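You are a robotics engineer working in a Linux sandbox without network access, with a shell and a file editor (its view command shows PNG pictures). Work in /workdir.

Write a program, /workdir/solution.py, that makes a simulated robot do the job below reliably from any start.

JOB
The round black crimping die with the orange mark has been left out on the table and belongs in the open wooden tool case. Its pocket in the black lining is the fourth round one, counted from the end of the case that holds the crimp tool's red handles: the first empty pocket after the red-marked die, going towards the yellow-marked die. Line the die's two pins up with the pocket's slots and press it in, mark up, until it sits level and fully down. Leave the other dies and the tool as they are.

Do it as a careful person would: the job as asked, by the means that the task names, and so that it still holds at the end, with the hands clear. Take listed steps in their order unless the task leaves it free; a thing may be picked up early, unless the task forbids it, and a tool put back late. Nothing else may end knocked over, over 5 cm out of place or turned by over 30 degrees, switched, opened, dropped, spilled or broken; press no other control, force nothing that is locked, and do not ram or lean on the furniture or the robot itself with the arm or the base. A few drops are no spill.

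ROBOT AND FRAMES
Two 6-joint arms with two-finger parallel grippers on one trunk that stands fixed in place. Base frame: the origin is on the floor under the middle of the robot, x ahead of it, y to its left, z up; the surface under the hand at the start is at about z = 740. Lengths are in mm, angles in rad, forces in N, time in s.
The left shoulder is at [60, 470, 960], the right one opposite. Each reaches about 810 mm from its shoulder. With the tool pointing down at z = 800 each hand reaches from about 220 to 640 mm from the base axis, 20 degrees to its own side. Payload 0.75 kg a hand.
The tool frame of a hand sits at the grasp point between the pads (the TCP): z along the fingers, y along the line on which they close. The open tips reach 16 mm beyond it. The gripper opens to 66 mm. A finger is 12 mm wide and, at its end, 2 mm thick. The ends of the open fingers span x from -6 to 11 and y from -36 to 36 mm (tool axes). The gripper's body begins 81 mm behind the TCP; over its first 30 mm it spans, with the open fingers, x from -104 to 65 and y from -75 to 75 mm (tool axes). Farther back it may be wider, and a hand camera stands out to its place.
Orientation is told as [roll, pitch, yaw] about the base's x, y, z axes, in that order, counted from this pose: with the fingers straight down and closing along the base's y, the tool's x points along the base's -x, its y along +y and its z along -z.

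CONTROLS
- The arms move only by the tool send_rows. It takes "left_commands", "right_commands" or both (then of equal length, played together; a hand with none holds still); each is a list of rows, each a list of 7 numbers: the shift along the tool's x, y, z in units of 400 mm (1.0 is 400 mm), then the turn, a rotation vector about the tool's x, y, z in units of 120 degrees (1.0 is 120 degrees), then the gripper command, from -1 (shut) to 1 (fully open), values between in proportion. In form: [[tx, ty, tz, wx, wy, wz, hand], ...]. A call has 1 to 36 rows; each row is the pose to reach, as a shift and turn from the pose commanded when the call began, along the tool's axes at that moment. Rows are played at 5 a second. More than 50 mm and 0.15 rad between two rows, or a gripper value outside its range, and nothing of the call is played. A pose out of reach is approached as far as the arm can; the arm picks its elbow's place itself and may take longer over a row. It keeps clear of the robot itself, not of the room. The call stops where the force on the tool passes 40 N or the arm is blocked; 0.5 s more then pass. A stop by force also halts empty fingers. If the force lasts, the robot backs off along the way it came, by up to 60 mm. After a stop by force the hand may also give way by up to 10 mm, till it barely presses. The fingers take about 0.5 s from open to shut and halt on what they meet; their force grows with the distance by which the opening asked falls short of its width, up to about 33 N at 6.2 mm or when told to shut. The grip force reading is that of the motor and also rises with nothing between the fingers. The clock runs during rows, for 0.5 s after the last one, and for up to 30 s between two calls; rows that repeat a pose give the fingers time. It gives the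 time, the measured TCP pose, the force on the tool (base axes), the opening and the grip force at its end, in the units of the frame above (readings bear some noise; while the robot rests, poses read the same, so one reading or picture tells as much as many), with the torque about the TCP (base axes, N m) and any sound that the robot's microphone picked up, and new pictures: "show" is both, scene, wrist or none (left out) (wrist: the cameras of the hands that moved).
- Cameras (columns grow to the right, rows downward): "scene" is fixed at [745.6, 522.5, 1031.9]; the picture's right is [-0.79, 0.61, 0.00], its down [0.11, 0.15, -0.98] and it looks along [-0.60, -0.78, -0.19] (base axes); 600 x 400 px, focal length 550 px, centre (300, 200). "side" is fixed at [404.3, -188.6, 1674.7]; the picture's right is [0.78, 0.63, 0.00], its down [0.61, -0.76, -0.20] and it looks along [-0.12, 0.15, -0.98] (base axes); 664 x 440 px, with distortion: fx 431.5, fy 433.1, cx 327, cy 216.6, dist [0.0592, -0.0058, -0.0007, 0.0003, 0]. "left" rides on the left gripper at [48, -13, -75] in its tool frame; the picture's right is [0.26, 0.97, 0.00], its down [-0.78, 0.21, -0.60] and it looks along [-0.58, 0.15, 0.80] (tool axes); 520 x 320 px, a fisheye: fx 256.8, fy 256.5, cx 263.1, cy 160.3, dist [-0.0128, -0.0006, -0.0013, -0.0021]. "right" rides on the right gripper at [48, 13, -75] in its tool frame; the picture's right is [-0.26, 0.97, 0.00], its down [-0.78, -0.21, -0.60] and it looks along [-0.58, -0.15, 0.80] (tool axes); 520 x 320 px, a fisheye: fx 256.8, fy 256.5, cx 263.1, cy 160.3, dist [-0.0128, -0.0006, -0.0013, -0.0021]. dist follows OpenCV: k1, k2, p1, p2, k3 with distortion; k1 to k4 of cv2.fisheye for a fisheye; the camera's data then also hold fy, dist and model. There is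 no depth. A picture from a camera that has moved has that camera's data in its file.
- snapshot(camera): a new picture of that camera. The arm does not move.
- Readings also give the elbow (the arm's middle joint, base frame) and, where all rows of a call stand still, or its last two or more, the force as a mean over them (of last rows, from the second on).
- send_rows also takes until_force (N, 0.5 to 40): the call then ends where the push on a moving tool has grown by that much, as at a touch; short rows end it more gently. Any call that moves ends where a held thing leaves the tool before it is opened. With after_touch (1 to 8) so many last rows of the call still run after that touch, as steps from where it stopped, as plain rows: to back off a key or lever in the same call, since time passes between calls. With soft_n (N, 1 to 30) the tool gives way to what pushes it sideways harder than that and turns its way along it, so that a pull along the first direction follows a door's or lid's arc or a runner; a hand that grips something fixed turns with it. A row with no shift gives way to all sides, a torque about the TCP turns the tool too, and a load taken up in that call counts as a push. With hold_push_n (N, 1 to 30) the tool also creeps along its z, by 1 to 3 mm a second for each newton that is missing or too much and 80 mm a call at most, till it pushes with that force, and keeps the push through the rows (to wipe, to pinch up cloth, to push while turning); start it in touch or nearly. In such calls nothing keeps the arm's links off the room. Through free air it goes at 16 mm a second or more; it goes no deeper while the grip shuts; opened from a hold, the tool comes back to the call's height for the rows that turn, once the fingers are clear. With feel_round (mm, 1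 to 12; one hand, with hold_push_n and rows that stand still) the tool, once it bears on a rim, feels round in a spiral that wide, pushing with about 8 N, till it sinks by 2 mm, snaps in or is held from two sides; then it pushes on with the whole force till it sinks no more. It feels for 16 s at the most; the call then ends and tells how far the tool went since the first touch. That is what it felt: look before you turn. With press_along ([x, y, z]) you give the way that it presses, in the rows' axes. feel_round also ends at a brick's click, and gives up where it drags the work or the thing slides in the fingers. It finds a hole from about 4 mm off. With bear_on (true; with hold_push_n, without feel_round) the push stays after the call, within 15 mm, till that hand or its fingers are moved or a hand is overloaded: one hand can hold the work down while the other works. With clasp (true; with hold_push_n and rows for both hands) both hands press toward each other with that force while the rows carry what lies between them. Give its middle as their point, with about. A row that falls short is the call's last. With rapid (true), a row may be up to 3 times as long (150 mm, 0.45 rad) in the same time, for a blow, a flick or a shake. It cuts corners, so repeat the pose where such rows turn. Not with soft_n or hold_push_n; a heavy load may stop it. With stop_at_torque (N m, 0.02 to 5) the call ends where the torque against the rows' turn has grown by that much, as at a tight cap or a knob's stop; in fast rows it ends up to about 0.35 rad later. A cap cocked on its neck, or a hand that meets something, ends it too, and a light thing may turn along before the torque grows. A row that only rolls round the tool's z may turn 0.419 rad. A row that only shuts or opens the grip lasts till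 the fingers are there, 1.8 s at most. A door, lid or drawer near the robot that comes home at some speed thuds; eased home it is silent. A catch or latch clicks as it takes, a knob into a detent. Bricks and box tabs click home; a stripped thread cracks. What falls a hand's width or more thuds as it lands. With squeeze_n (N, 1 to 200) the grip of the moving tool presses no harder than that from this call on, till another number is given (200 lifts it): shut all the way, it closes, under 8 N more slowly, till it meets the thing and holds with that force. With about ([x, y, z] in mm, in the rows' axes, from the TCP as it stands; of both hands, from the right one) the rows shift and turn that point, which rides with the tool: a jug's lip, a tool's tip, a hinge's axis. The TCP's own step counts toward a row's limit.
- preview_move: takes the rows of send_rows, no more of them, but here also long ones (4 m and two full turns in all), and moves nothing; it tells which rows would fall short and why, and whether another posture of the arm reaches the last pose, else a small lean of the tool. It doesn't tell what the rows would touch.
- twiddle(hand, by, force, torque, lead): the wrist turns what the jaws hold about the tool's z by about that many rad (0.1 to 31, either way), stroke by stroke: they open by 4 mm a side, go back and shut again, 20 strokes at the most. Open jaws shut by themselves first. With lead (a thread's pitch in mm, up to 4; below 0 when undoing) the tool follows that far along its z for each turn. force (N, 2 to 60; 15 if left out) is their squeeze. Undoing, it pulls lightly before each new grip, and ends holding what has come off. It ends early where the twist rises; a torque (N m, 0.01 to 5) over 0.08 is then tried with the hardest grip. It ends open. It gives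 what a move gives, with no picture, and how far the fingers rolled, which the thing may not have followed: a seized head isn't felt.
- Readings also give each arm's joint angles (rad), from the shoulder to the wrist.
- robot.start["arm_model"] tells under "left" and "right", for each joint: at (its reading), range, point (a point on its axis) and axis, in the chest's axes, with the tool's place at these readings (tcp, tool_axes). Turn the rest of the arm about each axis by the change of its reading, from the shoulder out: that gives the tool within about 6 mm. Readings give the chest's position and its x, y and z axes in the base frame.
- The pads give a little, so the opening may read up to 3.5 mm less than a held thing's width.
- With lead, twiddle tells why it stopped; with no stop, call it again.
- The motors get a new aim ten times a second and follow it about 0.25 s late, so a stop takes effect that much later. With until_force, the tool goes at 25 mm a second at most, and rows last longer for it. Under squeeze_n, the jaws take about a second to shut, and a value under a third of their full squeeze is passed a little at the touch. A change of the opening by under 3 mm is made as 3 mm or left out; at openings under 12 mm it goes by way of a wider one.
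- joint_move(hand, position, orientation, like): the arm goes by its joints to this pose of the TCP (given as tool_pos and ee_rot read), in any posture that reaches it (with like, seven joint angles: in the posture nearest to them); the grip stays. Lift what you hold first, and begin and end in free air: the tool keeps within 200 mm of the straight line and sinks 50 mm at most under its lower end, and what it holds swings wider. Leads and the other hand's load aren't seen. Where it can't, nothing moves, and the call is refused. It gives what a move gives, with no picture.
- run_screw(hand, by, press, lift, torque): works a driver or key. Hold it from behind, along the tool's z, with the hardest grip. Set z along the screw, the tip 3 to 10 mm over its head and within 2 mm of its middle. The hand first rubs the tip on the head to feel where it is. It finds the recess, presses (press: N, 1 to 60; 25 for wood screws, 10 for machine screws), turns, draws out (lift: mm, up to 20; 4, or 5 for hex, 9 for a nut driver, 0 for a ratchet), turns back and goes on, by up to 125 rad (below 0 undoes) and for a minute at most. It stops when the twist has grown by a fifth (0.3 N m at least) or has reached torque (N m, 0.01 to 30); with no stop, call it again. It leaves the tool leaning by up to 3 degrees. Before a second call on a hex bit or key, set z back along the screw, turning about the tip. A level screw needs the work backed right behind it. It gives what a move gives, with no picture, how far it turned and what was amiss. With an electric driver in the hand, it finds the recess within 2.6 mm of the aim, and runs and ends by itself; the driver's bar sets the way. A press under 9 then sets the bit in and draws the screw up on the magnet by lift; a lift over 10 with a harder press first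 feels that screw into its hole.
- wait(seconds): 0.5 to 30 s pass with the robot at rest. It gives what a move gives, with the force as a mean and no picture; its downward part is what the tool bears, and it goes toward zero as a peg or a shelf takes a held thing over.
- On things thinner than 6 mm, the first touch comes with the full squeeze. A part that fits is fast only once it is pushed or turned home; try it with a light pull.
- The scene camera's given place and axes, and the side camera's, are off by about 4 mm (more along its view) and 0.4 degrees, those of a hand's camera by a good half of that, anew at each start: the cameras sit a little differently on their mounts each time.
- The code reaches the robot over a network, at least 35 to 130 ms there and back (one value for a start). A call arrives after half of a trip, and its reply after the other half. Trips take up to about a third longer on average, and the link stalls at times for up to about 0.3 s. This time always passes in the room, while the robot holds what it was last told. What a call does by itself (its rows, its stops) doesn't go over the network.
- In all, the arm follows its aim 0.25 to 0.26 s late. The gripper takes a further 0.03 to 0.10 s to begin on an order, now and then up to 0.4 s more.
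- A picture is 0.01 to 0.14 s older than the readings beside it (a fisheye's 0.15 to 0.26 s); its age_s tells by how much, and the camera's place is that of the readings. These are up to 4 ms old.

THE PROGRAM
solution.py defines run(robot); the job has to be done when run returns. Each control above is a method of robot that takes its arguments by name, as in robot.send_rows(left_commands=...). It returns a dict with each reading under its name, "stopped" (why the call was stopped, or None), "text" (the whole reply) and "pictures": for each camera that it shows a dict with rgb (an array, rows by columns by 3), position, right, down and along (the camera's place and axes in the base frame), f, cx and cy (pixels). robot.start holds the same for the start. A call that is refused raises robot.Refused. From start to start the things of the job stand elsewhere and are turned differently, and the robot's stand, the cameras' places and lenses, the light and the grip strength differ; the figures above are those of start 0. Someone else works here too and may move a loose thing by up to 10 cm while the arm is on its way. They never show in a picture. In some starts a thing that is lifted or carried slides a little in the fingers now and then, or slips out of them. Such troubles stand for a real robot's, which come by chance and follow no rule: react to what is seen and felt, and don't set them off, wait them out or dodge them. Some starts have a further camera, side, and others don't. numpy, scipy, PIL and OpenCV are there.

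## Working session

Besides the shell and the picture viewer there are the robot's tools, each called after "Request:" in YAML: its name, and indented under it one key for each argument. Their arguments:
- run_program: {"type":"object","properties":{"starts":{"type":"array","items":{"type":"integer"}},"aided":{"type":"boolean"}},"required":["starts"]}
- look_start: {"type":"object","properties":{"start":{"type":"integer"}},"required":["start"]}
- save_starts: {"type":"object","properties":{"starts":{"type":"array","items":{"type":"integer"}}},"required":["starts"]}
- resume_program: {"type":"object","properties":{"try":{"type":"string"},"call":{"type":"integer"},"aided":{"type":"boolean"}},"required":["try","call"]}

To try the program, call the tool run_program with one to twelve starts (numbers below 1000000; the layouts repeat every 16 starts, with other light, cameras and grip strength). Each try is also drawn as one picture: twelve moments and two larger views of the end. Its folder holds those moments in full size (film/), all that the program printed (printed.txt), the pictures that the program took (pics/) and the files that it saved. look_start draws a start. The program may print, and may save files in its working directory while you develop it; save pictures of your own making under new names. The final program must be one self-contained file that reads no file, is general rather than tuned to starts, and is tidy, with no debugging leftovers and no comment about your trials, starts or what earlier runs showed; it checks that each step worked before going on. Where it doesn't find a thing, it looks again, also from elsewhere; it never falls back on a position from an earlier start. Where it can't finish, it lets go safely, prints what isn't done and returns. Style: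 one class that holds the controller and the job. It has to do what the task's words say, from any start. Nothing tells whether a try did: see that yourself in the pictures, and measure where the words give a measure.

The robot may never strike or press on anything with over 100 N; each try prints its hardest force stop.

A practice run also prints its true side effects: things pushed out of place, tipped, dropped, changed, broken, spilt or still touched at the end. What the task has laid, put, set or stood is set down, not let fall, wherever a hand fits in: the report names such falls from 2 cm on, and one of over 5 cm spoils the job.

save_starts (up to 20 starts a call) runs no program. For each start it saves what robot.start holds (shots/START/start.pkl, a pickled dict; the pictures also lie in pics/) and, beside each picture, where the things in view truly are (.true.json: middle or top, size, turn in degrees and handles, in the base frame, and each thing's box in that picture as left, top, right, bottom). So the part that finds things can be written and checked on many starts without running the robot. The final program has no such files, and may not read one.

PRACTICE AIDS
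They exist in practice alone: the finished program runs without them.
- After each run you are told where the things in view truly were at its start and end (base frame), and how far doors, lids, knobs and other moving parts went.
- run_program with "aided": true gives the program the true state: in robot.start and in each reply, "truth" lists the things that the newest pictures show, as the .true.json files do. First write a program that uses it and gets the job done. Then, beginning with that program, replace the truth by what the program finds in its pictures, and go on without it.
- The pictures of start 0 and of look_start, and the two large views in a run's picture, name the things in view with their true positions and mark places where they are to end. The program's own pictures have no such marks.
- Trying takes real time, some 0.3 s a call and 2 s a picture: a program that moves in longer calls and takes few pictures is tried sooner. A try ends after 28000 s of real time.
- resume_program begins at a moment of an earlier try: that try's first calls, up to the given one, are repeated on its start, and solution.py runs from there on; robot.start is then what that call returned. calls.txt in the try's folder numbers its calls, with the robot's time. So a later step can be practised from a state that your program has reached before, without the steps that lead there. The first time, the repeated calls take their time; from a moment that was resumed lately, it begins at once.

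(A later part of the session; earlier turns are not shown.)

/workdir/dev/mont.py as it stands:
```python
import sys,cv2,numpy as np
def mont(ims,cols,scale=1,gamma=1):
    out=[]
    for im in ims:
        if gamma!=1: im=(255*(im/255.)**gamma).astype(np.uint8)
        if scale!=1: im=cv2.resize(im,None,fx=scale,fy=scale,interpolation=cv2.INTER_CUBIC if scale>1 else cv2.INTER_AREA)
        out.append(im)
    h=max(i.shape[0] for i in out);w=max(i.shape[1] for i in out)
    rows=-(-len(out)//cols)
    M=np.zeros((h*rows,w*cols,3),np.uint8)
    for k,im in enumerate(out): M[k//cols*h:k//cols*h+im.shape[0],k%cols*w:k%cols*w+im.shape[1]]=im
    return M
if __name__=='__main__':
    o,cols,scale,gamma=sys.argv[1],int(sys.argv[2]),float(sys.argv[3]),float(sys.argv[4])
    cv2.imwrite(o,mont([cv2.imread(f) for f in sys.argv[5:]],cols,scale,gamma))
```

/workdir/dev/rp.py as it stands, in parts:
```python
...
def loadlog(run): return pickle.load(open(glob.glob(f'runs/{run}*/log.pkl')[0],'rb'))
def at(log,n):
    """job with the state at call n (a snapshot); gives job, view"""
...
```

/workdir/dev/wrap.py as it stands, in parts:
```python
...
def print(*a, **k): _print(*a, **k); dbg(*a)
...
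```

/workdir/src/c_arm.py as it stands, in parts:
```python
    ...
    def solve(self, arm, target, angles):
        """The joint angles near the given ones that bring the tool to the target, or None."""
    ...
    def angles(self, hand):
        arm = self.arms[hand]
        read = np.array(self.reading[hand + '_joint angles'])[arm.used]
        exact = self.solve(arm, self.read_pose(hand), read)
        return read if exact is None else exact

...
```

Request:
run_program:
  starts: [10,2,3,5,6,15]
  aided: true

```text
start 10: the program ran to its end; ended at 208 s after 141 calls; force stops 0; side effects: none; picture: runs/010_start10/film.png
truly, at the start (base frame, mm): orange marked die middle [569.0, -142.0, 746.0], turned 6.0 degrees; fourth die pocket top [490.0, 177.0, 751.0], turned -90.0 degrees; red marked die middle [491.0, 213.0, 757.0], turned -90.0 degrees; yellow marked die middle [490.0, 102.0, 757.0], turned -90.0 degrees; crimp tool handle middle [539.0, 233.0, 759.0], turned to -0.0 degrees (shut 0.0, open 13.0); small hex key middle [493.0, -2.0, 752.0], turned -90.0 degrees; crimp tool case middle [527.0, 144.0, 755.0], turned -90.0 degrees; locator die middle [482.0, 63.0, 757.0], turned -90.0 degrees; crimp gauge middle [566.0, 210.0, 753.0], turned -84.0 degrees; spare screw packet middle [517.0, 28.0, 757.0], turned -90.0 degrees; crimp tool middle [572.0, 145.0, 759.0], turned -90.0 degrees; test phone cord middle [525.0, 379.0, 769.0]; crimp ram middle [555.0, 45.0, 758.0], slid to -0.0 (shut 0.0, open 4.0); red jumper wire middle [531.0, 361.0, 745.0]; instruction sheet middle [686.0, 134.0, 824.0], its own corners [[742.0, -8.0, 876.0], [742.0, 276.0, 876.0], [630.0, 276.0, 772.0], [630.0, -8.0, 773.0]], 76% lying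 open; case lid middle [692.0, 144.0, 821.0], turned to 137.0 degrees (shut 0.0, open 137.0)
truly, at the end (base frame, mm): orange marked die middle [490.0, 176.0, 757.0], turned -90.0 degrees; fourth die pocket top [490.0, 177.0, 751.0], turned -90.0 degrees; test phone cord middle [525.0, 379.0, 769.0]; red jumper wire middle [531.0, 361.0, 745.0]; green tie wire middle [505.0, 521.0, 758.0]; red marked die middle [491.0, 213.0, 757.0], turned -90.0 degrees; phone hook switch middle [600.0, 390.0, 780.0], slid to 0.0 (shut 0.0, open 8.0); carton lid middle [591.0, 451.0, 775.0], turned to 238.7 degrees (shut 0.0, open 240.0); phone carton middle [593.0, 379.0, 775.0], turned -90.0 degrees; crimp tool handle middle [539.0, 233.0, 759.0], turned to -0.0 degrees (shut 0.0, open 13.0); gun lever middle [504.0, 573.0, 753.0], turned to -0.0 degrees (shut 0.0, open 20.0); test phone middle [601.0, 386.0, 771.0], turned -90.0 degrees; termination gun middle [523.0, 577.0, 753.0], turned -90.0 degrees; outer fold of the carton lid middle [589.0, 484.0, 741.0], turned to 0.7 degrees (shut -58.0, open 150.0); zero key middle [660.0, 386.0, 803.0], slid to -0.0 (shut 0.0, open 2.0); star key middle [660.0, 398.0, 803.0], slid to -0.0 (shut 0.0, open 2.0)
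truly, parts that move: crimp tool handle turns from 0 (shut) to 13 (open) degrees: -0 at the start, -0 to -0 on the way, -0 at the end; crimp ram slides from 0 (shut) to 4 (open) mm: -0 at the start, -0 to -0 on the way, -0 at the end; case lid turns from 0 (shut) to 137 (open) degrees: 137 at the start, 137 to 137 on the way, 137 at the end; second case latch turns from 0 (shut) to 110 (open) degrees: 84 at the start, 84 to 84.1 on the way, 84.1 at the end; phone hook switch slides from 0 (shut) to 8 (open) mm: 0 at the start, 0 to 0 on the way, 0 at the end; carton lid turns from 0 (shut) to 240 (open) degrees: 238.7 at the start, 238.7 to 238.7 on the way, 238.7 at the end; gun lever turns from 0 (shut) to 20 (open) degrees: -0 at the start, -0 to -0 on the way, -0 at the end; outer fold of the carton lid turns from -58 (shut) to 150 (open) degrees: 0.7 at the start, 0.7 to 0.7 on the way, 0.7 at the end
The die sits level and fully down in its pocket.

start 2: the program ran to its end; ended at 339 s after 240 calls; force stops 0; side effects: none; picture: runs/010_start2/film.png
truly, at the start (base frame, mm): orange marked die middle [608.0, -224.0, 746.0], turned 135.0 degrees; fourth die pocket top [440.0, 127.0, 751.0], turned -90.0 degrees; yellow marked die middle [440.0, 52.0, 757.0], turned -90.0 degrees; red marked die middle [441.0, 163.0, 757.0], turned -90.0 degrees; locator die middle [432.0, 13.0, 757.0], turned -90.0 degrees; crimp tool case middle [477.0, 94.0, 755.0], turned -90.0 degrees; crimp tool handle middle [489.0, 183.0, 759.0], turned to -0.0 degrees (shut 0.0, open 13.0); spare screw packet middle [467.0, -22.0, 757.0], turned -90.0 degrees; small hex key middle [443.0, -52.0, 752.0], turned -90.0 degrees; crimp tool middle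 [522.0, 95.0, 759.0], turned -90.0 degrees; crimp gauge middle [516.0, 160.0, 753.0], turned -84.0 degrees; crimp ram middle [505.0, -5.0, 758.0], slid to -0.0 (shut 0.0, open 4.0); instruction sheet middle [636.0, 84.0, 824.0], its own corners [[692.0, -58.0, 876.0], [692.0, 226.0, 876.0], [580.0, 226.0, 772.0], [580.0, -58.0, 773.0]], 76% lying open; case lid middle [642.0, 94.0, 821.0], turned to 137.0 degrees (shut 0.0, open 137.0); test phone cord middle [475.0, 329.0, 769.0]; red jumper wire middle [481.0, 311.0, 745.0]
truly, at the end (base frame, mm): orange marked die middle [442.0, 126.0, 757.0], turned -90.0 degrees; fourth die pocket top [440.0, 127.0, 751.0], turned -90.0 degrees; test phone cord middle [475.0, 329.0, 769.0]; green tie wire middle [455.0, 471.0, 758.0]; red jumper wire middle [481.0, 311.0, 745.0]; carton lid middle [541.0, 401.0, 775.0], turned to 238.7 degrees (shut 0.0, open 240.0); gun lever middle [454.0, 523.0, 753.0], turned to -0.0 degrees (shut 0.0, open 20.0); phone hook switch middle [550.0, 340.0, 780.0], slid to 0.0 (shut 0.0, open 8.0); termination gun middle [473.0, 527.0, 753.0], turned -90.0 degrees; phone carton middle [543.0, 329.0, 775.0], turned -90.0 degrees; test phone middle [551.0, 336.0, 771.0], turned -90.0 degrees; outer fold of the carton lid middle [539.0, 434.0, 741.0], turned to 0.7 degrees (shut -58.0, open 150.0); wire hook middle [479.0, 563.0, 751.0], turned -56.0 degrees; red marked die middle [441.0, 163.0, 757.0], turned -90.0 degrees; eight key middle [621.0, 336.0, 803.0], slid to -0.0 (shut 0.0, open 2.0); crimp tool handle middle [489.0, 182.0, 759.0], turned to -0.0 degrees (shut 0.0, open 13.0)
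truly, parts that move: crimp tool handle turns from 0 (shut) to 13 (open) degrees: -0 at the start, -0 to -0 on the way, -0 at the end; crimp ram slides from 0 (shut) to 4 (open) mm: -0 at the start, -0 to -0 on the way, -0 at the end; case lid turns from 0 (shut) to 137 (open) degrees: 137 at the start, 137 to 137 on the way, 137 at the end; carton lid turns from 0 (shut) to 240 (open) degrees: 238.7 at the start, 238.7 to 238.7 on the way, 238.7 at the end; gun lever turns from 0 (shut) to 20 (open) degrees: -0 at the start, -0 to -0 on the way, -0 at the end; phone hook switch slides from 0 (shut) to 8 (open) mm: 0 at the start, 0 to 0 on the way, 0 at the end; outer fold of the carton lid turns from -58 (shut) to 150 (open) degrees: 0.7 at the start, 0.7 to 0.7 on the way, 0.7 at the end; eight key slides from 0 (shut) to 2 (open) mm: -0 at the start, -0 to -0 on the way, -0 at the end
   STOP 29 stopped in row 3 (right hand): the held thing left the tool; the commanded pose is now the measured one | 
Starting the step again: the right hand has lost its hold on the die.
Starting the step again: the die does not enter the pocket.
The die sits level and fully down in its pocket.

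start 3: the program ran to its end; ended at 160 s after 115 calls; force stops 0; side effects: none; picture: runs/010_start3/film.png
truly, at the start (base frame, mm): orange marked die middle [564.0, -249.0, 746.0], turned -39.0 degrees; fourth die pocket top [440.0, 127.0, 751.0], turned -90.0 degrees; small hex key middle [443.0, -52.0, 752.0], turned -90.0 degrees; yellow marked die middle [440.0, 52.0, 757.0], turned -90.0 degrees; spare screw packet middle [467.0, -22.0, 757.0], turned -90.0 degrees; locator die middle [432.0, 13.0, 757.0], turned -90.0 degrees; red marked die middle [441.0, 163.0, 757.0], turned -90.0 degrees; crimp ram middle [505.0, -5.0, 758.0], slid to -0.0 (shut 0.0, open 4.0); crimp tool case middle [477.0, 94.0, 755.0], turned -90.0 degrees; crimp tool handle middle [489.0, 183.0, 759.0], turned to -0.0 degrees (shut 0.0, open 13.0); crimp tool middle [522.0, 95.0, 759.0], turned -90.0 degrees; crimp gauge middle [516.0, 160.0, 753.0], turned -84.0 degrees; test set power switch middle [681.0, -416.0, 889.0], turned to -14.0 degrees (shut -14.0, open 14.0); second case latch middle [717.0, -29.0, 900.0], turned to 84.0 degrees (shut 0.0, open 110.0); test phone plug middle [466.0, 292.0, 749.0], turned -90.0 degrees; instruction sheet middle [636.0, 84.0, 824.0], its own corners [[692.0, -58.0, 876.0], [692.0, 226.0, 876.0], [580.0, 226.0, 772.0], [580.0, -58.0, 773.0]], 76% lying open
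truly, at the end (base frame, mm): orange marked die middle [440.0, 126.0, 757.0], turned -91.0 degrees; fourth die pocket top [440.0, 127.0, 751.0], turned -90.0 degrees; test phone cord middle [475.0, 329.0, 769.0]; test phone plug middle [466.0, 292.0, 749.0], turned -90.0 degrees; red jumper wire middle [481.0, 311.0, 745.0]; carton lid middle [541.0, 401.0, 775.0], turned to 238.7 degrees (shut 0.0, open 240.0); gun lever middle [454.0, 523.0, 753.0], turned to -0.0 degrees (shut 0.0, open 20.0); phone carton middle [543.0, 329.0, 775.0], turned -90.0 degrees; termination gun middle [473.0, 527.0, 753.0], turned -90.0 degrees; test phone middle [551.0, 336.0, 771.0], turned -90.0 degrees; outer fold of the carton lid middle [539.0, 434.0, 741.0], turned to 0.7 degrees (shut -58.0, open 150.0); wire hook middle [479.0, 563.0, 751.0], turned -56.0 degrees; red marked die middle [441.0, 163.0, 757.0], turned -90.0 degrees; crimp tool handle middle [489.0, 183.0, 759.0], turned to -0.0 degrees (shut 0.0, open 13.0); test set power switch middle [681.0, -416.0, 889.0], turned to -14.0 degrees (shut -14.0, open 14.0); six key middle [632.0, 325.0, 803.0], slid to -0.0 (shut 0.0, open 2.0)
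truly, parts that move: crimp ram slides from 0 (shut) to 4 (open) mm: -0 at the start, -0 to -0 on the way, -0 at the end; crimp tool handle turns from 0 (shut) to 13 (open) degrees: -0 at the start, -0 to -0 on the way, -0 at the end; test set power switch turns from -14 (shut) to 14 (open) degrees: -14 at the start, -14 to -14 on the way, -14 at the end; second case latch turns from 0 (shut) to 110 (open) degrees: 84 at the start, 84 to 84 on the way, 84 at the end; case lid turns from 0 (shut) to 137 (open) degrees: 137 at the start, 137 to 137 on the way, 137 at the end; carton lid turns from 0 (shut) to 240 (open) degrees: 238.7 at the start, 238.7 to 238.7 on the way, 238.7 at the end; phone hook switch slides from 0 (shut) to 8 (open) mm: 0 at the start, 0 to 0 on the way, 0 at the end; gun lever turns from 0 (shut) to 20 (open) degrees: -0 at the start, -0 to -0 on the way, -0 at the end
The die sits level and fully down in its pocket.

start 5: the program ran to its end; ended at 301 s after 208 calls; force stops 0; side effects: none; picture: runs/010_start5/film.png
truly, at the start (base frame, mm): orange marked die middle [479.0, -172.0, 746.0], turned -8.0 degrees; fourth die pocket top [440.0, 177.0, 751.0], turned -90.0 degrees; red marked die middle [441.0, 213.0, 757.0], turned -90.0 degrees; small hex key middle [443.0, -2.0, 752.0], turned -90.0 degrees; yellow marked die middle [440.0, 102.0, 757.0], turned -90.0 degrees; crimp tool handle middle [489.0, 233.0, 759.0], turned to -0.0 degrees (shut 0.0, open 13.0); crimp tool case middle [477.0, 145.0, 755.0], turned -90.0 degrees; locator die middle [432.0, 63.0, 757.0], turned -90.0 degrees; spare screw packet middle [467.0, 28.0, 757.0], turned -90.0 degrees; crimp gauge middle [516.0, 210.0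, 753.0], turned -84.0 degrees; crimp tool middle [522.0, 145.0, 759.0], turned -90.0 degrees; crimp ram middle [505.0, 46.0, 758.0], slid to -0.0 (shut 0.0, open 4.0); instruction sheet middle [636.0, 134.0, 824.0], its own corners [[692.0, -8.0, 876.0], [691.0, 276.0, 876.0], [580.0, 276.0, 772.0], [580.0, -8.0, 773.0]], 76% lying open; test phone cord middle [475.0, 379.0, 769.0]; case lid middle [642.0, 144.0, 821.0], turned to 137.0 degrees (shut 0.0, open 137.0); phone carton middle [543.0, 379.0, 775.0], turned -90.0 degrees
truly, at the end (base frame, mm): orange marked die middle [442.0, 178.0, 757.0], turned -90.0 degrees; fourth die pocket top [440.0, 177.0, 751.0], turned -90.0 degrees; test phone cord middle [475.0, 379.0, 769.0]; green tie wire middle [455.0, 521.0, 758.0]; phone hook switch middle [550.0, 390.0, 780.0], slid to 0.0 (shut 0.0, open 8.0); red marked die middle [441.0, 214.0, 757.0], turned -90.0 degrees; carton lid middle [541.0, 452.0, 775.0], turned to 238.7 degrees (shut 0.0, open 240.0); phone carton middle [543.0, 379.0, 775.0], turned -90.0 degrees; crimp tool handle middle [489.0, 233.0, 759.0], turned to -0.0 degrees (shut 0.0, open 13.0); test phone middle [551.0, 386.0, 771.0], turned -90.0 degrees; gun lever middle [454.0, 573.0, 753.0], turned to -0.0 degrees (shut 0.0, open 20.0); termination gun middle [472.0, 577.0, 753.0], turned -90.0 degrees; outer fold of the carton lid middle [539.0, 484.0, 741.0], turned to 0.7 degrees (shut -58.0, open 150.0); crimp gauge middle [516.0, 210.0, 753.0], turned -84.0 degrees; test set power switch middle [681.0, -366.0, 889.0], turned to -14.0 degrees (shut -14.0, open 14.0); wire hook middle [479.0, 613.0, 751.0], turned -56.0 degrees
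truly, parts that move: crimp tool handle turns from 0 (shut) to 13 (open) degrees: -0 at the start, -0 to -0 on the way, -0 at the end; crimp ram slides from 0 (shut) to 4 (open) mm: -0 at the start, -0 to -0 on the way, -0 at the end; case lid turns from 0 (shut) to 137 (open) degrees: 137 at the start, 137 to 137 on the way, 137 at the end; second case latch turns from 0 (shut) to 110 (open) degrees: 84 at the start, 84 to 84.1 on the way, 84.1 at the end; carton lid turns from 0 (shut) to 240 (open) degrees: 238.7 at the start, 238.7 to 238.7 on the way, 238.7 at the end; gun lever turns from 0 (shut) to 20 (open) degrees: -0 at the start, -0 to -0 on the way, -0 at the end; outer fold of the carton lid turns from -58 (shut) to 150 (open) degrees: 0.7 at the start, 0.7 to 0.7 on the way, 0.7 at the end; test set power switch turns from -14 (shut) to 14 (open) degrees: -14 at the start, -14 to -14 on the way, -14 at the end
Starting the step again: the die is not seen where it was.
   STOP 48 stopped in row 7 (right hand): the held thing left the tool; the commanded pose is now the measured one | 
Starting the step again: the right hand has lost its hold on the die.
   STOP 127 stopped in row 5 (left hand): the held thing left the tool; the commanded pose is now the measured one | 
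Starting the step again: the left hand has lost its hold on the die.
The die sits level and fully down in its pocket.

start 6: the program ran to its end; ended at 182 s after 136 calls; force stops 0; side effects: none; picture: runs/010_start6/film.png
truly, at the start (base frame, mm): orange marked die middle [542.0, -311.0, 746.0], turned 168.0 degrees; fourth die pocket top [440.0, 77.0, 751.0], turned -90.0 degrees; test set power switch middle [681.0, -466.0, 889.0], turned to -14.0 degrees (shut -14.0, open 14.0); mode dial middle [662.0, -585.0, 890.0], turned to -100.0 degrees (shut -100.0, open 50.0); red marked die middle [441.0, 113.0, 757.0], turned -90.0 degrees; yellow marked die middle [440.0, 2.0, 757.0], turned -90.0 degrees; locator die middle [432.0, -37.0, 757.0], turned -90.0 degrees; crimp tool case middle [477.0, 45.0, 755.0], turned -90.0 degrees; crimp tool handle middle [489.0, 133.0, 759.0], turned to -0.0 degrees (shut 0.0, open 13.0); small hex key middle [443.0, -102.0, 752.0], turned -90.0 degrees; crimp gauge middle [516.0, 110.0, 753.0], turned -84.0 degrees; spare screw packet middle [467.0, -72.0, 757.0], turned -90.0 degrees; test phone plug middle [466.0, 242.0, 749.0], turned -90.0 degrees; crimp tool middle [522.0, 45.0, 759.0], turned -90.0 degrees; test phone cord middle [475.0, 279.0, 769.0]; crimp ram middle [505.0, -54.0, 758.0], slid to -0.0 (shut 0.0, open 4.0)
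truly, at the end (base frame, mm): orange marked die middle [440.0, 77.0, 757.0], turned -90.0 degrees; fourth die pocket top [440.0, 77.0, 751.0], turned -90.0 degrees; test phone cord middle [475.0, 279.0, 769.0]; gun lever middle [454.0, 473.0, 753.0], turned to -0.0 degrees (shut 0.0, open 20.0); termination gun middle [472.0, 477.0, 753.0], turned -90.0 degrees; carton lid middle [541.0, 352.0, 775.0], turned to 238.7 degrees (shut 0.0, open 240.0); test phone plug middle [466.0, 242.0, 749.0], turned -90.0 degrees; wire hook middle [479.0, 513.0, 751.0], turned -56.0 degrees; red jumper wire middle [481.0, 261.0, 745.0]; phone hook switch middle [550.0, 290.0, 780.0], slid to 0.0 (shut 0.0, open 8.0); outer fold of the carton lid middle [539.0, 384.0, 741.0], turned to 0.7 degrees (shut -58.0, open 150.0); phone carton middle [543.0, 279.0, 775.0], turned -90.0 degrees; test phone middle [551.0, 286.0, 771.0], turned -90.0 degrees; star key middle [610.0, 298.0, 803.0], slid to -0.0 (shut 0.0, open 2.0); small hex key middle [443.0, -102.0, 752.0], turned -90.0 degrees; hash key middle [610.0, 275.0, 803.0], slid to -0.0 (shut 0.0, open 2.0)
truly, parts that move: test set power switch turns from -14 (shut) to 14 (open) degrees: -14 at the start, -14 to -14 on the way, -14 at the end; mode dial turns from -100 (shut) to 50 (open) degrees: -100 at the start, -100 to -100 on the way, -100 at the end; crimp tool handle turns from 0 (shut) to 13 (open) degrees: -0 at the start, -0 to -0 on the way, -0 at the end; crimp ram slides from 0 (shut) to 4 (open) mm: -0 at the start, -0 to -0 on the way, -0 at the end; case lid turns from 0 (shut) to 137 (open) degrees: 137 at the start, 137 to 137 on the way, 137 at the end; gun lever turns from 0 (shut) to 20 (open) degrees: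 -0 at the start, -0 to -0 on the way, -0 at the end; carton lid turns from 0 (shut) to 240 (open) degrees: 238.7 at the start, 238.7 to 238.7 on the way, 238.7 at the end; outer fold of the carton lid turns from -58 (shut) to 150 (open) degrees: 0.7 at the start, 0.7 to 0.7 on the way, 0.7 at the end
The die sits level and fully down in its pocket.

start 15: the program ran to its end; ended at 609 s after 490 calls; force stops 0; side effects: none; picture: runs/010_start15/film.png
truly, at the start (base frame, mm): orange marked die middle [582.0, -238.0, 746.0], turned -95.0 degrees; fourth die pocket top [490.0, 127.0, 751.0], turned -90.0 degrees; yellow marked die middle [490.0, 52.0, 757.0], turned -90.0 degrees; locator die middle [482.0, 13.0, 757.0], turned -90.0 degrees; red marked die middle [491.0, 163.0, 757.0], turned -90.0 degrees; crimp tool case middle [527.0, 94.0, 755.0], turned -90.0 degrees; small hex key middle [493.0, -52.0, 752.0], turned -90.0 degrees; spare screw packet middle [517.0, -22.0, 757.0], turned -90.0 degrees; crimp tool handle middle [539.0, 183.0, 759.0], turned to -0.0 degrees (shut 0.0, open 13.0); crimp ram middle [555.0, -5.0, 758.0], slid to -0.0 (shut 0.0, open 4.0); crimp tool middle [572.0, 95.0, 759.0], turned -90.0 degrees; crimp gauge middle [566.0, 160.0, 753.0], turned -84.0 degrees; instruction sheet middle [686.0, 84.0, 824.0], its own corners [[742.0, -58.0, 876.0], [742.0, 226.0, 876.0], [630.0, 226.0, 772.0], [630.0, -58.0, 773.0]], 76% lying open; test phone cord middle [525.0, 329.0, 769.0]; case lid middle [692.0, 94.0, 821.0], turned to 137.0 degrees (shut 0.0, open 137.0); red jumper wire middle [531.0, 311.0, 745.0]
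truly, at the end (base frame, mm): orange marked die middle [489.0, 129.0, 757.0], turned -90.0 degrees; fourth die pocket top [488.0, 130.0, 751.0], turned -91.0 degrees; test phone cord middle [525.0, 329.0, 769.0]; green tie wire middle [505.0, 471.0, 758.0]; red jumper wire middle [531.0, 311.0, 745.0]; gun lever middle [504.0, 523.0, 753.0], turned to -0.0 degrees (shut 0.0, open 20.0); carton lid middle [591.0, 402.0, 775.0], turned to 238.7 degrees (shut 0.0, open 240.0); phone hook switch middle [600.0, 340.0, 780.0], slid to 0.0 (shut 0.0, open 8.0); termination gun middle [523.0, 527.0, 753.0], turned -90.0 degrees; phone carton middle [593.0, 329.0, 775.0], turned -90.0 degrees; red marked die middle [490.0, 166.0, 757.0], turned -91.0 degrees; wire hook middle [529.0, 563.0, 751.0], turned -56.0 degrees; test phone middle [601.0, 336.0, 771.0], turned -90.0 degrees; outer fold of the carton lid middle [589.0, 434.0, 741.0], turned to 0.5 degrees (shut -58.0, open 150.0); crimp tool handle middle [538.0, 185.0, 759.0], turned to -0.0 degrees (shut 0.0, open 13.0); small hex key middle [490.0, -49.0, 752.0], turned -91.0 degrees
truly, parts that move: crimp tool handle turns from 0 (shut) to 13 (open) degrees: -0 at the start, -0 to -0 on the way, -0 at the end; crimp ram slides from 0 (shut) to 4 (open) mm: -0 at the start, -0 to -0 on the way, -0 at the end; case lid turns from 0 (shut) to 137 (open) degrees: 137 at the start, 137 to 137 on the way, 137 at the end; second case latch turns from 0 (shut) to 110 (open) degrees: 84 at the start, 84 to 84.2 on the way, 84.2 at the end; gun lever turns from 0 (shut) to 20 (open) degrees: -0 at the start, -0 to -0 on the way, -0 at the end; carton lid turns from 0 (shut) to 240 (open) degrees: 238.7 at the start,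 238.7 to 238.7 on the way, 238.7 at the end; outer fold of the carton lid turns from -58 (shut) to 150 (open) degrees: 0.7 at the start, 0.5 to 0.7 on the way, 0.5 at the end; test set power switch turns from -14 (shut) to 14 (open) degrees: -14 at the start, -14 to -14 on the way, -14 at the end
Starting the step again: the die does not enter the pocket.
Starting the step again: the die does not enter the pocket.
Starting the step again: the die does not enter the pocket.
The die sits level and fully down in its pocket.
```

```bash
cd /workdir && ls runs/010_start15; awk '/PLAN left side None/{f=1} f' runs/010_start15/debug.txt | grep -E 'held die|TRUE|pressed|DIE|PLAN|Start' | cut -c1-125 | head -90
```

```text
calls.txt
debug.txt
film
film.png
log.pkl
pics
printed.txt
solution.py
58 PLAN left side None lean 18.0 yaws [-50.3  -0. ] [0. 0. 0.] rpy [  0.   0. 180.]
   TRUE 69 [519.0, 17.0, 768.0] -140.0 0 [762.0, 774.0]
   TRUE 71 [517.0, 19.0, 770.0] -140.0 1 [763.0, 776.0]
   TRUE 72 [518.0, 19.0, 770.0] -140.0 1 [764.0, 777.0]
   TRUE 73 [517.0, 19.0, 770.0] -140.0 1 [764.0, 777.0]
   TRUE 74 [522.0, 118.0, 774.0] -140.0 0 [768.0, 780.0]
   TRUE 75 [524.0, 118.0, 779.0] -140.0 0 [773.0, 785.0]
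   TRUE 76 [498.0, 129.0, 783.0] -89.0 1 [777.0, 789.0]
77 held die [ 8.3  1.8 13.8] rpy [   0.6   -0.4 -179.6] in hand [ 4.   0.1 22.8] rpy [-179.6   18.9    0.5]
   TRUE 78 [490.0, 128.0, 775.0] -89.0 1 [768.0, 781.0]
   TRUE 79 [489.0, 129.0, 773.0] -89.0 1 [767.0, 780.0]
   TRUE 80 [488.0, 127.0, 774.0] -89.0 1 [767.0, 780.0]
81 held die [-1.2 -0.1  4.1] rpy [   0.2    0.2 -179.9] in hand [ 3.9  0.1 22.9] rpy [-179.5   18.9    0.5]
   TRUE 82 [489.0, 127.0, 774.0] -90.0 1 [768.0, 781.0]
   TRUE 84 [489.0, 126.0, 775.0] -90.0 1 [768.0, 781.0]
85 held die [ 0.3 -1.1  4.5] rpy [  0.2   0.7 180. ] in hand [ 3.5  0.2 23.6] rpy [-179.5   18.5    0.5]
   TRUE 86 [488.0, 125.0, 776.0] -90.0 1 [770.0, 783.0]
   TRUE 87 [489.0, 126.0, 777.0] -90.0 1 [770.0, 783.0]
   TRUE 88 [488.0, 126.0, 776.0] -90.0 1 [770.0, 782.0]
89 held die [-0.3 -1.9  6.1] rpy [  0.3   0.1 179.7] in hand [ 3.5  0.2 23.4] rpy [-179.5   18.5    0.5]
   TRUE 90 [490.0, 127.0, 776.0] -90.0 1 [769.0, 782.0]
   TRUE 92 [488.0, 126.0, 775.0] -90.0 0 [769.0, 781.0]
93 held die [-0.7 -1.7  5.2] rpy [  0.6  -0.1 179.8] in hand [ 3.6  0.2 23.4] rpy [-179.4   18.5    0.6]
   TRUE 94 [492.0, 125.0, 775.0] -90.0 1 [768.0, 782.0]
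95 held die [ 3.  -2.3  5.3] rpy [  0.7   1.  179.8] in hand [ 3.5  0.2 23.5] rpy [-179.5   18.4    0.6]
   TRUE 96 [491.0, 125.0, 775.0] -89.0 1 [768.0, 781.0]
97 held die [ 2.2 -2.9  5. ] rpy [   0.9    0.6 -179.9] in hand [ 3.6  0.1 23.4] rpy [-179.3   18.5    0.7]
   TRUE 98 [492.0, 126.0, 775.0] -89.0 1 [768.0, 781.0]
99 held die [ 3.1 -2.1  5. ] rpy [   0.8    0.8 -179.9] in hand [ 3.6  0.1 23.3] rpy [-179.1   18.5    0.8]
   TRUE 100 [491.0, 125.0, 773.0] -89.0 1 [766.0, 780.0]
101 held die [ 2.4 -3.   3.1] rpy [  0.6   0.9 179.9] in hand [ 3.6  0.1 23.3] rpy [-179.1   18.5    0.8]
   TRUE 102 [489.0, 126.0, 772.0] -89.0 1 [765.0, 778.0]
   TRUE 103 [489.0, 127.0, 774.0] -89.0 1 [768.0, 781.0]
   TRUE 104 [488.0, 127.0, 774.0] -89.0 1 [768.0, 781.0]
105 held die [-1.1 -0.5  4.5] rpy [  -0.3   -0.1 -180. ] in hand [ 3.7  0.1 23.1] rpy [-179.3   18.6    0.7]
   TRUE 106 [488.0, 126.0, 774.0] -89.0 1 [767.0, 780.0]
   TRUE 107 [489.0, 127.0, 773.0] -90.0 1 [767.0, 780.0]
108 held die [ 0.3 -0.6  3.6] rpy [ -0.4   0.  179.4] in hand [ 3.6  0.2 23.4] rpy [-179.5   18.7    0.8]
   TRUE 109 [490.0, 126.0, 771.0] -89.0 1 [765.0, 778.0]
   TRUE 110 [490.0, 126.0, 771.0] -89.0 1 [764.0, 778.0]
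110 held die [ 0.8 -1.3  1.2] rpy [  0.4   0.7 180. ] in hand [ 3.5  0.2 23.5] rpy [-179.4   18.4    0.6]
   TRUE 111 [489.0, 125.0, 771.0] -89.0 1 [765.0, 778.0]
112 held die [ 0.1 -2.2  1.4] rpy [  0.6   0.2 179.9] in hand [ 3.5  0.2 23.5] rpy [-179.3   18.5    0.7]
   TRUE 113 [491.0, 127.0, 772.0] -89.0 1 [765.0, 778.0]
114 held die [ 2.  -0.1  2.2] rpy [   0.3    0.4 -179.6] in hand [ 3.7  0.1 23.2] rpy [-179.3   18.6    0.6]
   TRUE 115 [489.0, 124.0, 771.0] -90.0 1 [764.0, 777.0]
   TRUE 116 [489.0, 124.0, 770.0] -90.0 1 [764.0, 777.0]
116 held die [ 0.9 -3.1  0.9] rpy [  0.4   0.7 180. ] in hand [ 3.5  0.1 23.5] rpy [-179.3   18.5    0.6]
   TRUE 117 [487.0, 126.0, 772.0] -90.0 0 [765.0, 778.0]
   TRUE 118 [487.0, 127.0, 772.0] -90.0 1 [766.0, 778.0]
   TRUE 119 [488.0, 127.0, 773.0] -89.0 1 [766.0, 779.0]
120 held die [-1.2 -0.7  2.6] rpy [ -0.   -0.1 179.9] in hand [ 3.4  0.2 23.6] rpy [-179.3   18.4    0.6]
   TRUE 121 [489.0, 126.0, 774.0] -90.0 1 [767.0, 780.0]
   TRUE 122 [488.0, 126.0, 774.0] -89.0 0 [767.0, 780.0]
   TRUE 123 [489.0, 127.0, 774.0] -90.0 1 [767.0, 780.0]
124 held die [ 0.2 -1.   3.9] rpy [  0.    0.2 179.6] in hand [ 3.5  0.1 23.5] rpy [-179.2   18.5    0.7]
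   TRUE 125 [490.0, 126.0, 773.0] -89.0 1 [766.0, 779.0]
   TRUE 126 [490.0, 126.0, 772.0] -89.0 1 [766.0, 778.0]
126 held die [ 1.2 -2.4  3.4] rpy [  0.5   0.4 179.6] in hand [ 3.5  0.1 23.5] rpy [-179.2   18.5    0.7]
   TRUE 127 [490.0, 125.0, 772.0] -89.0 1 [765.0, 778.0]
128 held die [ 1.4 -2.9  1.9] rpy [   0.7    0.3 -179.9] in hand [ 3.5  0.1 23.4] rpy [-179.3   18.5    0.6]
   TRUE 129 [489.0, 127.0, 769.0] -89.0 1 [763.0, 775.0]
130 held die [-0.3 -0.2 -0.7] rpy [  0.    0.1 179.9] in hand [ 3.7  0.2 23.3] rpy [-179.4   18.7    0.6]
   TRUE 131 [489.0, 127.0, 769.0] -89.0 1 [763.0, 776.0]
132 held die [-0.3 -0.8 -0.5] rpy [   0.2   -0.1 -180. ] in hand [ 3.8  0.2 23.1] rpy [-179.4   18.8    0.6]
   TRUE 133 [490.0, 128.0, 773.0] -90.0 1 [767.0, 780.0]
134 held die [ 0.9 -0.1  3.7] rpy [  0.1   0.1 179.8] in hand [ 3.8  0.2 23.1] rpy [-179.5   18.7    0.5]
   TRUE 135 [490.0, 125.0, 773.0] -89.0 1 [767.0, 780.0]
136 held die [ 1.6 -2.3  3.5] rpy [   0.7    0.7 -179.9] in hand [ 3.6  0.2 23.3] rpy [-179.4   18.5    0.6]
   TRUE 137 [488.0, 126.0, 770.0] -89.0 0 [764.0, 777.0]
   TRUE 138 [488.0, 126.0, 770.0] -89.0 0 [764.0, 776.0]
138 held die [-1.  -1.3  0.6] rpy [   0.3   -0.3 -179.9] in hand [ 3.7  0.2 23.3] rpy [-179.4   18.8    0.6]
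   TRUE 139 [490.0, 127.0, 770.0] -89.0 1 [763.0, 776.0]
   TRUE 140 [490.0, 127.0, 769.0] -89.0 1 [763.0, 776.0]
140 held die [ 1.1 -0.8 -0.2] rpy [   0.3    0.5 -179.7] in hand [ 3.7  0.2 23.3] rpy [-179.4   18.7    0.6]
   TRUE 141 [488.0, 126.0, 768.0] -90.0 1 [762.0, 775.0]
142 held die [-1.1 -2.1 -1.2] rpy [  0.4   0.1 179.9] in hand [ 3.7  0.2 23.1] rpy [-179.4   18.6    0.6]
Starting the step again: the die does not enter the pocket.
   TRUE 143 [486.0, 126.0, 789.0] -90.0 0 [783.0, 795.0]
   TRUE 144 [519.0, 16.0, 797.0] -140.0 2 [790.0, 804.0]
   TRUE 145 [518.0, 17.0, 768.0] -140.0 1 [762.0, 775.0]
   TRUE 146 [518.0, 17.0, 768.0] -140.0 0 [762.0, 774.0]
161 DIE [  28.3 -110.4    0. ] rpy [  0.    0.  130.1]
161 PLAN left side None lean 18.0 yaws [-49.9  -0. ] [0. 0. 0.] rpy [  0.   0. 180.]
   TRUE 175 [518.0, 16.0, 768.0] -140.0 0 [762.0, 774.0]
   TRUE 177 [517.0, 17.0, 775.0] -140.0 1 [768.0, 781.0]
   TRUE 178 [517.0, 16.0, 780.0] -140.0 0 [774.0, 787.0]
   TRUE 179 [524.0, 118.0, 784.0] -140.0 0 [778.0, 790.0]
   TRUE 180 [497.0, 131.0, 782.0] -90.0 1 [776.0, 788.0]
181 held die [ 7.7  3.  12.3] rpy [   0.2   -0.4 -179.9] in hand [ 3.5  0.3 23.1] rpy [179.7  19.   -0.3]
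```

```bash
cd /workdir && awk '/PLAN left side None/{f=1} f' runs/010_start2/debug.txt | grep -E 'held die|pressed|DIE|PLAN|Start' | cut -c1-125 | head -60
```

```text
78 PLAN left side None lean 8.0 yaws [-130.9   -0. ] [0. 0. 0.] rpy [  0.   0. 180.]
96 held die [-1.   2.5  9.2] rpy [ -0.4  -2.3 179.4] in hand [ 4.3  0.2 24.3] rpy [179.8  10.5  -0.4]
100 held die [-1.1 -0.1  2.2] rpy [  -0.2   -0.2 -179.9] in hand [ 4.1  0.3 24.9] rpy [179.8  10.5  -0.2]
104 held die [-2.1  0.8  3.4] rpy [  0.   -0.2 179.9] in hand [ 4.   0.3 25. ] rpy [179.7  10.3  -0.2]
108 held die [-0.7  0.7  4.9] rpy [  -0.1    0.  -180. ] in hand [ 3.9  0.3 25.1] rpy [179.7  10.1  -0.1]
112 held die [ 0.2 -0.2  4.9] rpy [  0.1   0.1 180. ] in hand [ 3.8  0.4 25.3] rpy [179.7  10.1  -0.1]
114 held die [ 2.1 -2.2  3.5] rpy [   0.5    0.5 -179.8] in hand [ 3.9  0.3 25.2] rpy [179.7  10.2  -0. ]
116 held die [-0.  -1.4  0.6] rpy [   0.9    0.2 -179.8] in hand [ 4.   0.3 24.9] rpy [179.8  10.3  -0.1]
118 held die [0.1 0.1 0.2] rpy [   0.2    0.2 -179.8] in hand [ 4.   0.3 25.1] rpy [179.8  10.4   0. ]
120 held die [ 0.4 -1.5  0.2] rpy [  0.6   0.3 180. ] in hand [ 4.1  0.2 24.8] rpy [179.9  10.4   0. ]
124 held die [-0.7  1.   4.3] rpy [  -0.3   -0.1 -179.9] in hand [ 4.   0.3 24.9] rpy [179.7  10.3  -0. ]
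128 held die [-0.1 -0.8  4.7] rpy [   0.2   -0.6 -179.9] in hand [ 4.3  0.2 24.6] rpy [179.7  11.   -0. ]
130 held die [ 1.9 -2.2  3. ] rpy [   0.5    0.6 -179.5] in hand [ 4.2  0.3 24.8] rpy [179.7  10.6  -0.1]
132 held die [ 0.  -2.1  0.8] rpy [  0.8   0.7 179.7] in hand [ 4.1  0.3 24.8] rpy [179.8  10.3  -0.2]
134 held die [-1.  -1.4  0.3] rpy [   0.3   -0.2 -179.7] in hand [ 4.1  0.3 24.9] rpy [179.8  10.4  -0.1]
136 held die [ 2.7 -3.3  0.6] rpy [  0.8   0.9 179.8] in hand [ 4.   0.2 25. ] rpy [179.9  10.2  -0.1]
140 held die [-0.4 -0.5  4. ] rpy [   0.1   -0.4 -180. ] in hand [ 4.   0.3 25. ] rpy [179.8  10.5   0.1]
142 held die [ 1.8 -1.1  2.2] rpy [   0.4    0.6 -179.4] in hand [ 4.1  0.3 24.8] rpy [179.7  10.5  -0.1]
144 held die [ 0.  -2.1  0.8] rpy [   0.5    0.5 -179.7] in hand [ 4.   0.3 25. ] rpy [179.7  10.2  -0.1]
146 held die [-0.5 -1.5  0.1] rpy [   0.6    0.2 -179.9] in hand [ 4.   0.3 25. ] rpy [179.7  10.2  -0.1]
148 held die [-0.4 -0.3 -1. ] rpy [   0.2   -0.2 -180. ] in hand [ 4.   0.3 25. ] rpy [179.6  10.5  -0.1]
150 held die [0.1 0.7 1.5] rpy [  -0.2   -0.  -179.6] in hand [ 4.   0.4 25.1] rpy [179.5  10.3  -0.1]
152 held die [ 0.6 -2.6  3.4] rpy [  0.4   0.1 179.8] in hand [ 4.   0.4 25.1] rpy [179.5  10.5  -0.1]
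154 held die [ 0.5 -3.2  2.2] rpy [  0.6   0.3 179.7] in hand [ 4.1  0.3 24.9] rpy [179.4  10.4   0. ]
156 held die [ 0.9 -2.3  1.2] rpy [   0.5    0.5 -179.9] in hand [ 4.1  0.3 25. ] rpy [179.4  10.4  -0.1]
158 held die [ 0.8 -1.8  0.3] rpy [  0.6   0.5 179.8] in hand [ 4.   0.3 25. ] rpy [179.5  10.5  -0.1]
Starting the step again: the die does not enter the pocket.
180 DIE [ 30.1 -73.6   0. ] rpy [ 0.   0.  49.4]
180 PLAN left side None lean 4.0 yaws [-130.6   -0. ] [0. 0. 0.] rpy [  0.   0. 180.]
200 held die [ 0.7  0.8 13.7] rpy [  0.1   0.2 179.8] in hand [ 3.4  0.1 20.6] rpy [-179.8    4.7   -0.1]
204 held die [-0.8 -0.2  1.9] rpy [   0.2    0.9 -179.8] in hand [ 3.1  0.1 20.8] rpy [-179.7    3.8   -0.2]
206 held die [-2.  -0.5 -1.2] rpy [ -0.   -0.8 179.6] in hand [ 3.4  0.1 20.7] rpy [-179.7    5.1   -0.1]
208 held die [-0.   1.  -4.3] rpy [ -0.3  -2.6 179.6] in hand [ 3.8  0.1 20.5] rpy [-180.     7.6    0.1]
220 DIE [  0.6  -0.3 -11.6] rpy [  2.8  -2.1 179.3]
228 pressed [-7.6, 6.4, 20.3] [-8.87, 7.55, 20.42]
238 DIE [  1.3  -0.6 -11.7] rpy [  1.   -2.9 179.4]
```

```bash
cd /workdir && cat > dev/tr2.py <<'E'
exec(open('dev/rp.py').read())
np.set_printoptions(precision=1)
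log=loadlog(sys.argv[1]); lo=int(sys.argv[2]); hi=int(sys.argv[3]) if len(sys.argv)>3 else 999
prev={}
I=lambda v:' '.join('%4d'%round(1000*x) for x in v)
for n,(name,rep,st) in enumerate(log):
    if n<lo-6 or n>hi or name!='send_rows': continue
    j,_=at(log,n); h='left' if 'left_commands' in st['kw'] else 'right'
    a=j.arms[h]; nx=log[n+1][2] if n+1<len(log) else st
    q=j.angles(h); qc=j.solve(a,nx['aim'][h],q)
    if h in prev and n>=lo: print('%3d'%n,h[0],'%2d'%len(st['kw'][h+'_commands']),'dcmd',I(qc-prev[h][1]),'| dq',I(q-prev[h][0]),'| lead',I(qc-q),'| sag',I(st['sag'][h]),'F',np.array(rep[h+'_ft_force']).round().astype(int))
    prev[h]=q,qc
E
python3 dev/tr2.py 010_start15 71 142
```

```text
 71 l  5 dcmd    0  -54  -17    0   34    0 | dq   -1   -2   -8    1   32   -1 | lead   -2  -44    1   -6   -4    3 | sag    1   -7    3   -5   -2    5 F [-1  0 -8]
 72 l  5 dcmd    1    0   11   -4   -8    6 | dq    0   -1   -1   -4   -2    5 | lead   -1  -43   13   -6  -11    4 | sag    1   -7    4   -5   -4    5 F [ 14 -14  -9]
 73 l  5 dcmd    1    0    0    7    0   -7 | dq    1   -2    4    1   -2    1 | lead   -1  -42    9    0   -8   -4 | sag    1   -7    4   -4   -4    3 F [ 24 -21  -8]
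 74 l 11 dcmd -148 -251  497   73 -239 -197 | dq -146 -257  499   79 -242 -203 | lead   -3  -36    7   -6   -6    2 | sag    1   -7    4   -4   -4    3 F [ 19 -16  -8]
 75 l  2 dcmd   -1  -11  -11   -8    7    7 | dq   -2   -9   -1   -2    5    3 | lead   -1  -38   -3  -12   -4    6 | sag    0  -19    3   -6   -4    4 F [ -1   0 -10]
 76 l 12 dcmd  130  -18  103 -426   35 1279 | dq  125  -59  106 -422   29 1271 | lead    4    3   -6  -16    2   14 | sag    0  -21    3   -6   -5    4 F [-10  10   0]
 78 l  6 dcmd   17   -1   46  -29  -37   37 | dq   17    1   33  -30  -30   40 | lead    4    2    8  -16   -5   12 | sag    1  -21    3   -9   -3    7 F [ 5 -5  3]
 79 l  2 dcmd    1    0    0   -2    7    1 | dq    1    0    6   -6   -3    8 | lead    4    1    1  -12    4    5 | sag    2  -21    3  -11   -3    8 F [ 4 -3  0]
 80 l  2 dcmd    0    0  -10    7    0   -8 | dq    3    1   -2    0    2   -1 | lead    1    1   -6   -6    2   -3 | sag    2  -21    3  -10   -3    5 F [-8  9  0]
 82 l  2 dcmd   -3    2   -6    3    5   -4 | dq    0    0   -1    1   -2   -5 | lead   -2    3  -11   -4    9   -1 | sag    2  -21    3  -10   -3    5 F [-10  10   0]
 83 l  2 dcmd    0    0    0    0    0   -1 | dq    0    0   -2    0    1   -1 | lead   -2    2   -9   -4    7   -2 | sag    2  -21    3  -10   -3    4 F [-9  9  1]
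 84 l  2 dcmd    0    0    0    0    0    0 | dq    0    0   -1    0    1   -1 | lead   -2    2   -8   -5    7   -1 | sag    2  -21    3  -10   -3    4 F [-10   8  -1]
 86 l  2 dcmd   -2    0   -3   12    7  -13 | dq   -1    0  -10   18   13  -17 | lead   -3    2   -1  -11    0    3 | sag    2  -21    3  -10   -3    4 F [-13  11   0]
 87 l  3 dcmd    0    0    1   -8    0    7 | dq    1    1   -2  -10    2    3 | lead   -4    1    1   -9   -2    6 | sag    2  -21    3  -12   -3    5 F [-5  5  0]
 88 l  3 dcmd    0    0   10    8   -6   -6 | dq   -1    0    3    9   -3   -4 | lead   -2    2    8   -9   -5    4 | sag    2  -21    3   -9   -3    5 F [0 0 3]
 90 l  3 dcmd    0    0    0   -9    0   10 | dq   -2    0    3  -13   -3   10 | lead   -1    2    5   -4   -3    4 | sag    2  -21    3  -10   -3    6 F [ 6 -6  3]
 91 l  3 dcmd    0    0  -10   10    6   -8 | dq   -1    0    0    4   -1   -4 | lead   -1    2   -4    1    4    0 | sag    2  -21    3   -7   -3    4 F [-2  2  2]
 92 l  2 dcmd    0    0    0    2    0   -1 | dq    1    1   -2   13    1   -4 | lead   -1    1   -3  -10    3    4 | sag    2  -21    3   -5   -3    4 F [-2  1  0]
 94 l  5 dcmd    1   13   -1  -18  -16   20 | dq    0    2    0  -19  -12   14 | lead    0   12   -3  -10   -1    9 | sag    2  -21    3   -8   -3    4 F [-6  6  4]
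 96 l  6 dcmd    0    1   -2   10   10  -10 | dq    0    2   -4   11    4   -2 | lead    0   11   -2  -10    4    1 | sag    2  -21    3   -8   -3    4 F [-10  10   3]
 98 l  6 dcmd    0    1    1   -7   -3    9 | dq    0    0    0  -10    0    5 | lead    0   12   -1   -8    1    5 | sag    2  -21    3   -8   -3    4 F [-3  2  5]
100 l  7 dcmd    5    2    0   -6    1    4 | dq    5    5   -2  -12    0   12 | lead    0    9    0   -1    2   -3 | sag    2  -21    3   -8   -3    4 F [-7  8  4]
102 l  3 dcmd   -3   -1   -4    8   19  -10 | dq    0    0    0   11   13  -12 | lead   -2    8   -4   -4    8    0 | sag    2  -21    3   -8   -3    4 F [-5  4  1]
103 l  3 dcmd    0  -47    0    0    3   -1 | dq    1   -5    0    0    7   -1 | lead   -3  -34   -4   -4    5    0 | sag    2  -21    3   -8    0    4 F [  4  -4 -10]
104 l  3 dcmd    0   38    0    0    1    0 | dq   -1    0   -2    4    5   -5 | lead   -2    4   -2   -8    0    4 | sag    2  -17    3   -8    1    4 F [-8  9  1]
106 l  2 dcmd   -3   -2   14    6  -15   -7 | dq    0   -1    3    4   -7   -2 | lead   -4    2    9   -6   -7    0 | sag    2  -17    3   -8    0    4 F [ 1 -3  2]
107 l  2 dcmd    0    0    0   -6   -2   -1 | dq   -2    1    0   -4   -3   -8 | lead   -2    1    9   -8   -6    7 | sag    2  -17    3   -8   -2    4 F [ 6 -6  2]
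109 l  4 dcmd    0    9    6   -4  -17   16 | dq    0    0   12   -7  -25   19 | lead   -2   10    3   -6    2    4 | sag    2  -17    3   -7   -2    4 F [ 4 -4  4]
111 l  4 dcmd    0    2  -12   10    7  -12 | dq    0    2   -7   13    9   -9 | lead   -2   10   -2   -9    0    1 | sag    2  -17    3   -7   -2    4 F [-9  8  3]
113 l  5 dcmd   -1    2   -3   -8    3   10 | dq   -2    1   -3  -11    5   11 | lead   -1   11   -2   -6   -1    1 | sag    2  -17    3   -7   -2    4 F [-4  5  4]
115 l  5 dcmd    7    2   12   -1  -10   -2 | dq    5    2    2    0   -9   -2 | lead    0   11    8   -6   -3    1 | sag    2  -17    3   -7   -2    4 F [ 2 -2  4]
117 l  4 dcmd   -5  -50  -12   15   23  -18 | dq   -2   -3   -2   14   17  -20 | lead   -3  -36   -2   -5    3    3 | sag    2  -17    3   -7   -2    4 F [  1  -1 -11]
118 l  2 dcmd    0    0   -1   -1    1    7 | dq    0   -2    1   -3    4    6 | lead   -3  -34   -4   -3    0    3 | sag    2  -17    3   -7   -1    4 F [ 0  1 -9]
119 l  2 dcmd    0    0    1    1   -6   -8 | dq    0    0   -1   -1    1    0 | lead   -3  -34   -2   -2   -6   -5 | sag    2  -17    3   -7   -1    3 F [ 5 -5 -8]
121 l  2 dcmd    0    0   -1   -1   -1   -1 | dq    0   -2    1    0  -10   -4 | lead   -3  -32   -4   -2    2   -1 | sag    2  -17    3   -7   -1    3 F [ 6 -8 -8]
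122 l  3 dcmd    0   34    0    0    8   11 | dq   -1    0    0    5    3    2 | lead   -2    1   -3   -7    8    7 | sag    2  -17    3   -7   -1    3 F [-1  2  0]
123 l  2 dcmd    0    0    0   -8    0    0 | dq    0    0    0   -8    1    1 | lead   -2    1   -3   -7    6    6 | sag    2  -17    3   -7   -1    3 F [-3  3 -1]
125 l  4 dcmd    0   12    0   -5  -19   10 | dq   -1    4   -3    3   -5    4 | lead   -1   10   -1  -15   -7   12 | sag    2  -17    3   -6   -1    3 F [-12  10   4]
127 l  5 dcmd   -1    3    0    1    1    3 | dq    0    0    3    1   -8    3 | lead   -1   13   -4  -15    2   13 | sag    2  -17    3   -6   -1    3 F [-4  2  4]
129 l  5 dcmd    0   -3   15   -1    0   -4 | dq    0    2    7   -5    0    0 | lead   -1    8    5  -12    2    8 | sag    2  -17    3   -6   -1    3 F [ 3 -3  4]
131 l  3 dcmd   -1    2   -8    0  -12    1 | dq    0    1   -3    1    2    1 | lead   -2    8    0  -12  -12    8 | sag    2  -17    3   -6   -1    3 F [-12   9   5]
133 l  4 dcmd    0  -49    0    0   22  -10 | dq   -2   -9    1    2    4  -12 | lead    0  -32   -1  -14    6   10 | sag    2  -17    3   -6   -1    3 F [ 6 -8 -9]
135 l  5 dcmd    5   47    1   -1  -17   12 | dq    3    2    0   -4   -9   14 | lead    3   13    0  -11   -2    8 | sag    2  -15    3   -6    0    7 F [-1  1  5]
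137 l  5 dcmd   -1    3   -6    9   12   -8 | dq    0    5   -1   10    9   -8 | lead    2   12   -4  -12    1    8 | sag    2  -15    3   -6    0    7 F [-13  13   2]
139 l  4 dcmd    0   -1   15  -13  -14   13 | dq    0    2    3  -17  -11   18 | lead    2    9    7   -8   -2    3 | sag    2  -15    3   -6    0    7 F [ 4 -4  5]
141 l  3 dcmd   -1    2  -12    9    1   -9 | dq    1    1    0   10    1  -13 | lead    0   11   -4   -9   -2    7 | sag    2  -15    3   -6    0    7 F [-13  12   4]
```

```bash
cd /workdir && cp -r src dev/src_010 && sed -n 78,84p runs/010_start15/calls.txt | cut -c1-150; grep -n "sag\|SAG\|DEAD" src/*.py dev/wrap.py dev/rp.py | cut -c1-170
```

```text
78 115.8 s send_rows
79 116.8 s send_rows
80 117.8 s send_rows
81 117.8 s snapshot
82 119.2 s send_rows
83 120.2 s send_rows
84 121.3 s send_rows
src/a_head.py:73:DEAD_BAND = np.array([0.002, 0.017, 0.005, 0.003, 0.003, 0.003])  # of each joint, either way
src/a_head.py:74:SAG_GAIN = np.array([0.4, 1.0, 0.5, 0.4, 0.4, 0.4])
src/c_arm.py:39:            aim=home, sag=np.zeros(6), error=np.zeros(6), grip=MAX_OPENING)
src/c_arm.py:114:                arm.aim = self.forward(arm, self.angles(hand) + arm.sag)[0]
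src/c_arm.py:129:            wanted = np.where(moved, arm.sag + sense * DEAD_BAND, lead)
src/c_arm.py:130:            if abs(wanted[1] - lead[1]) > 0.5 * DEAD_BAND[1]:
src/c_arm.py:139:            arm.sag += ran * SAG_GAIN * (last + lead - now - sense * DEAD_BAND - arm.sag)
dev/wrap.py:16:            s.log.append((name, dict(rep), dict(kw=kw, more=dict(held=dict(j.held), die=j.die, case_colours=j.case_colours), case=dict(j.case), mount=dict(
dev/rp.py:20:            j.arms[h].error=st['error'][h]; j.arms[h].aim=st['aim'][h]; j.arms[h].sag=st['sag'][h]
```

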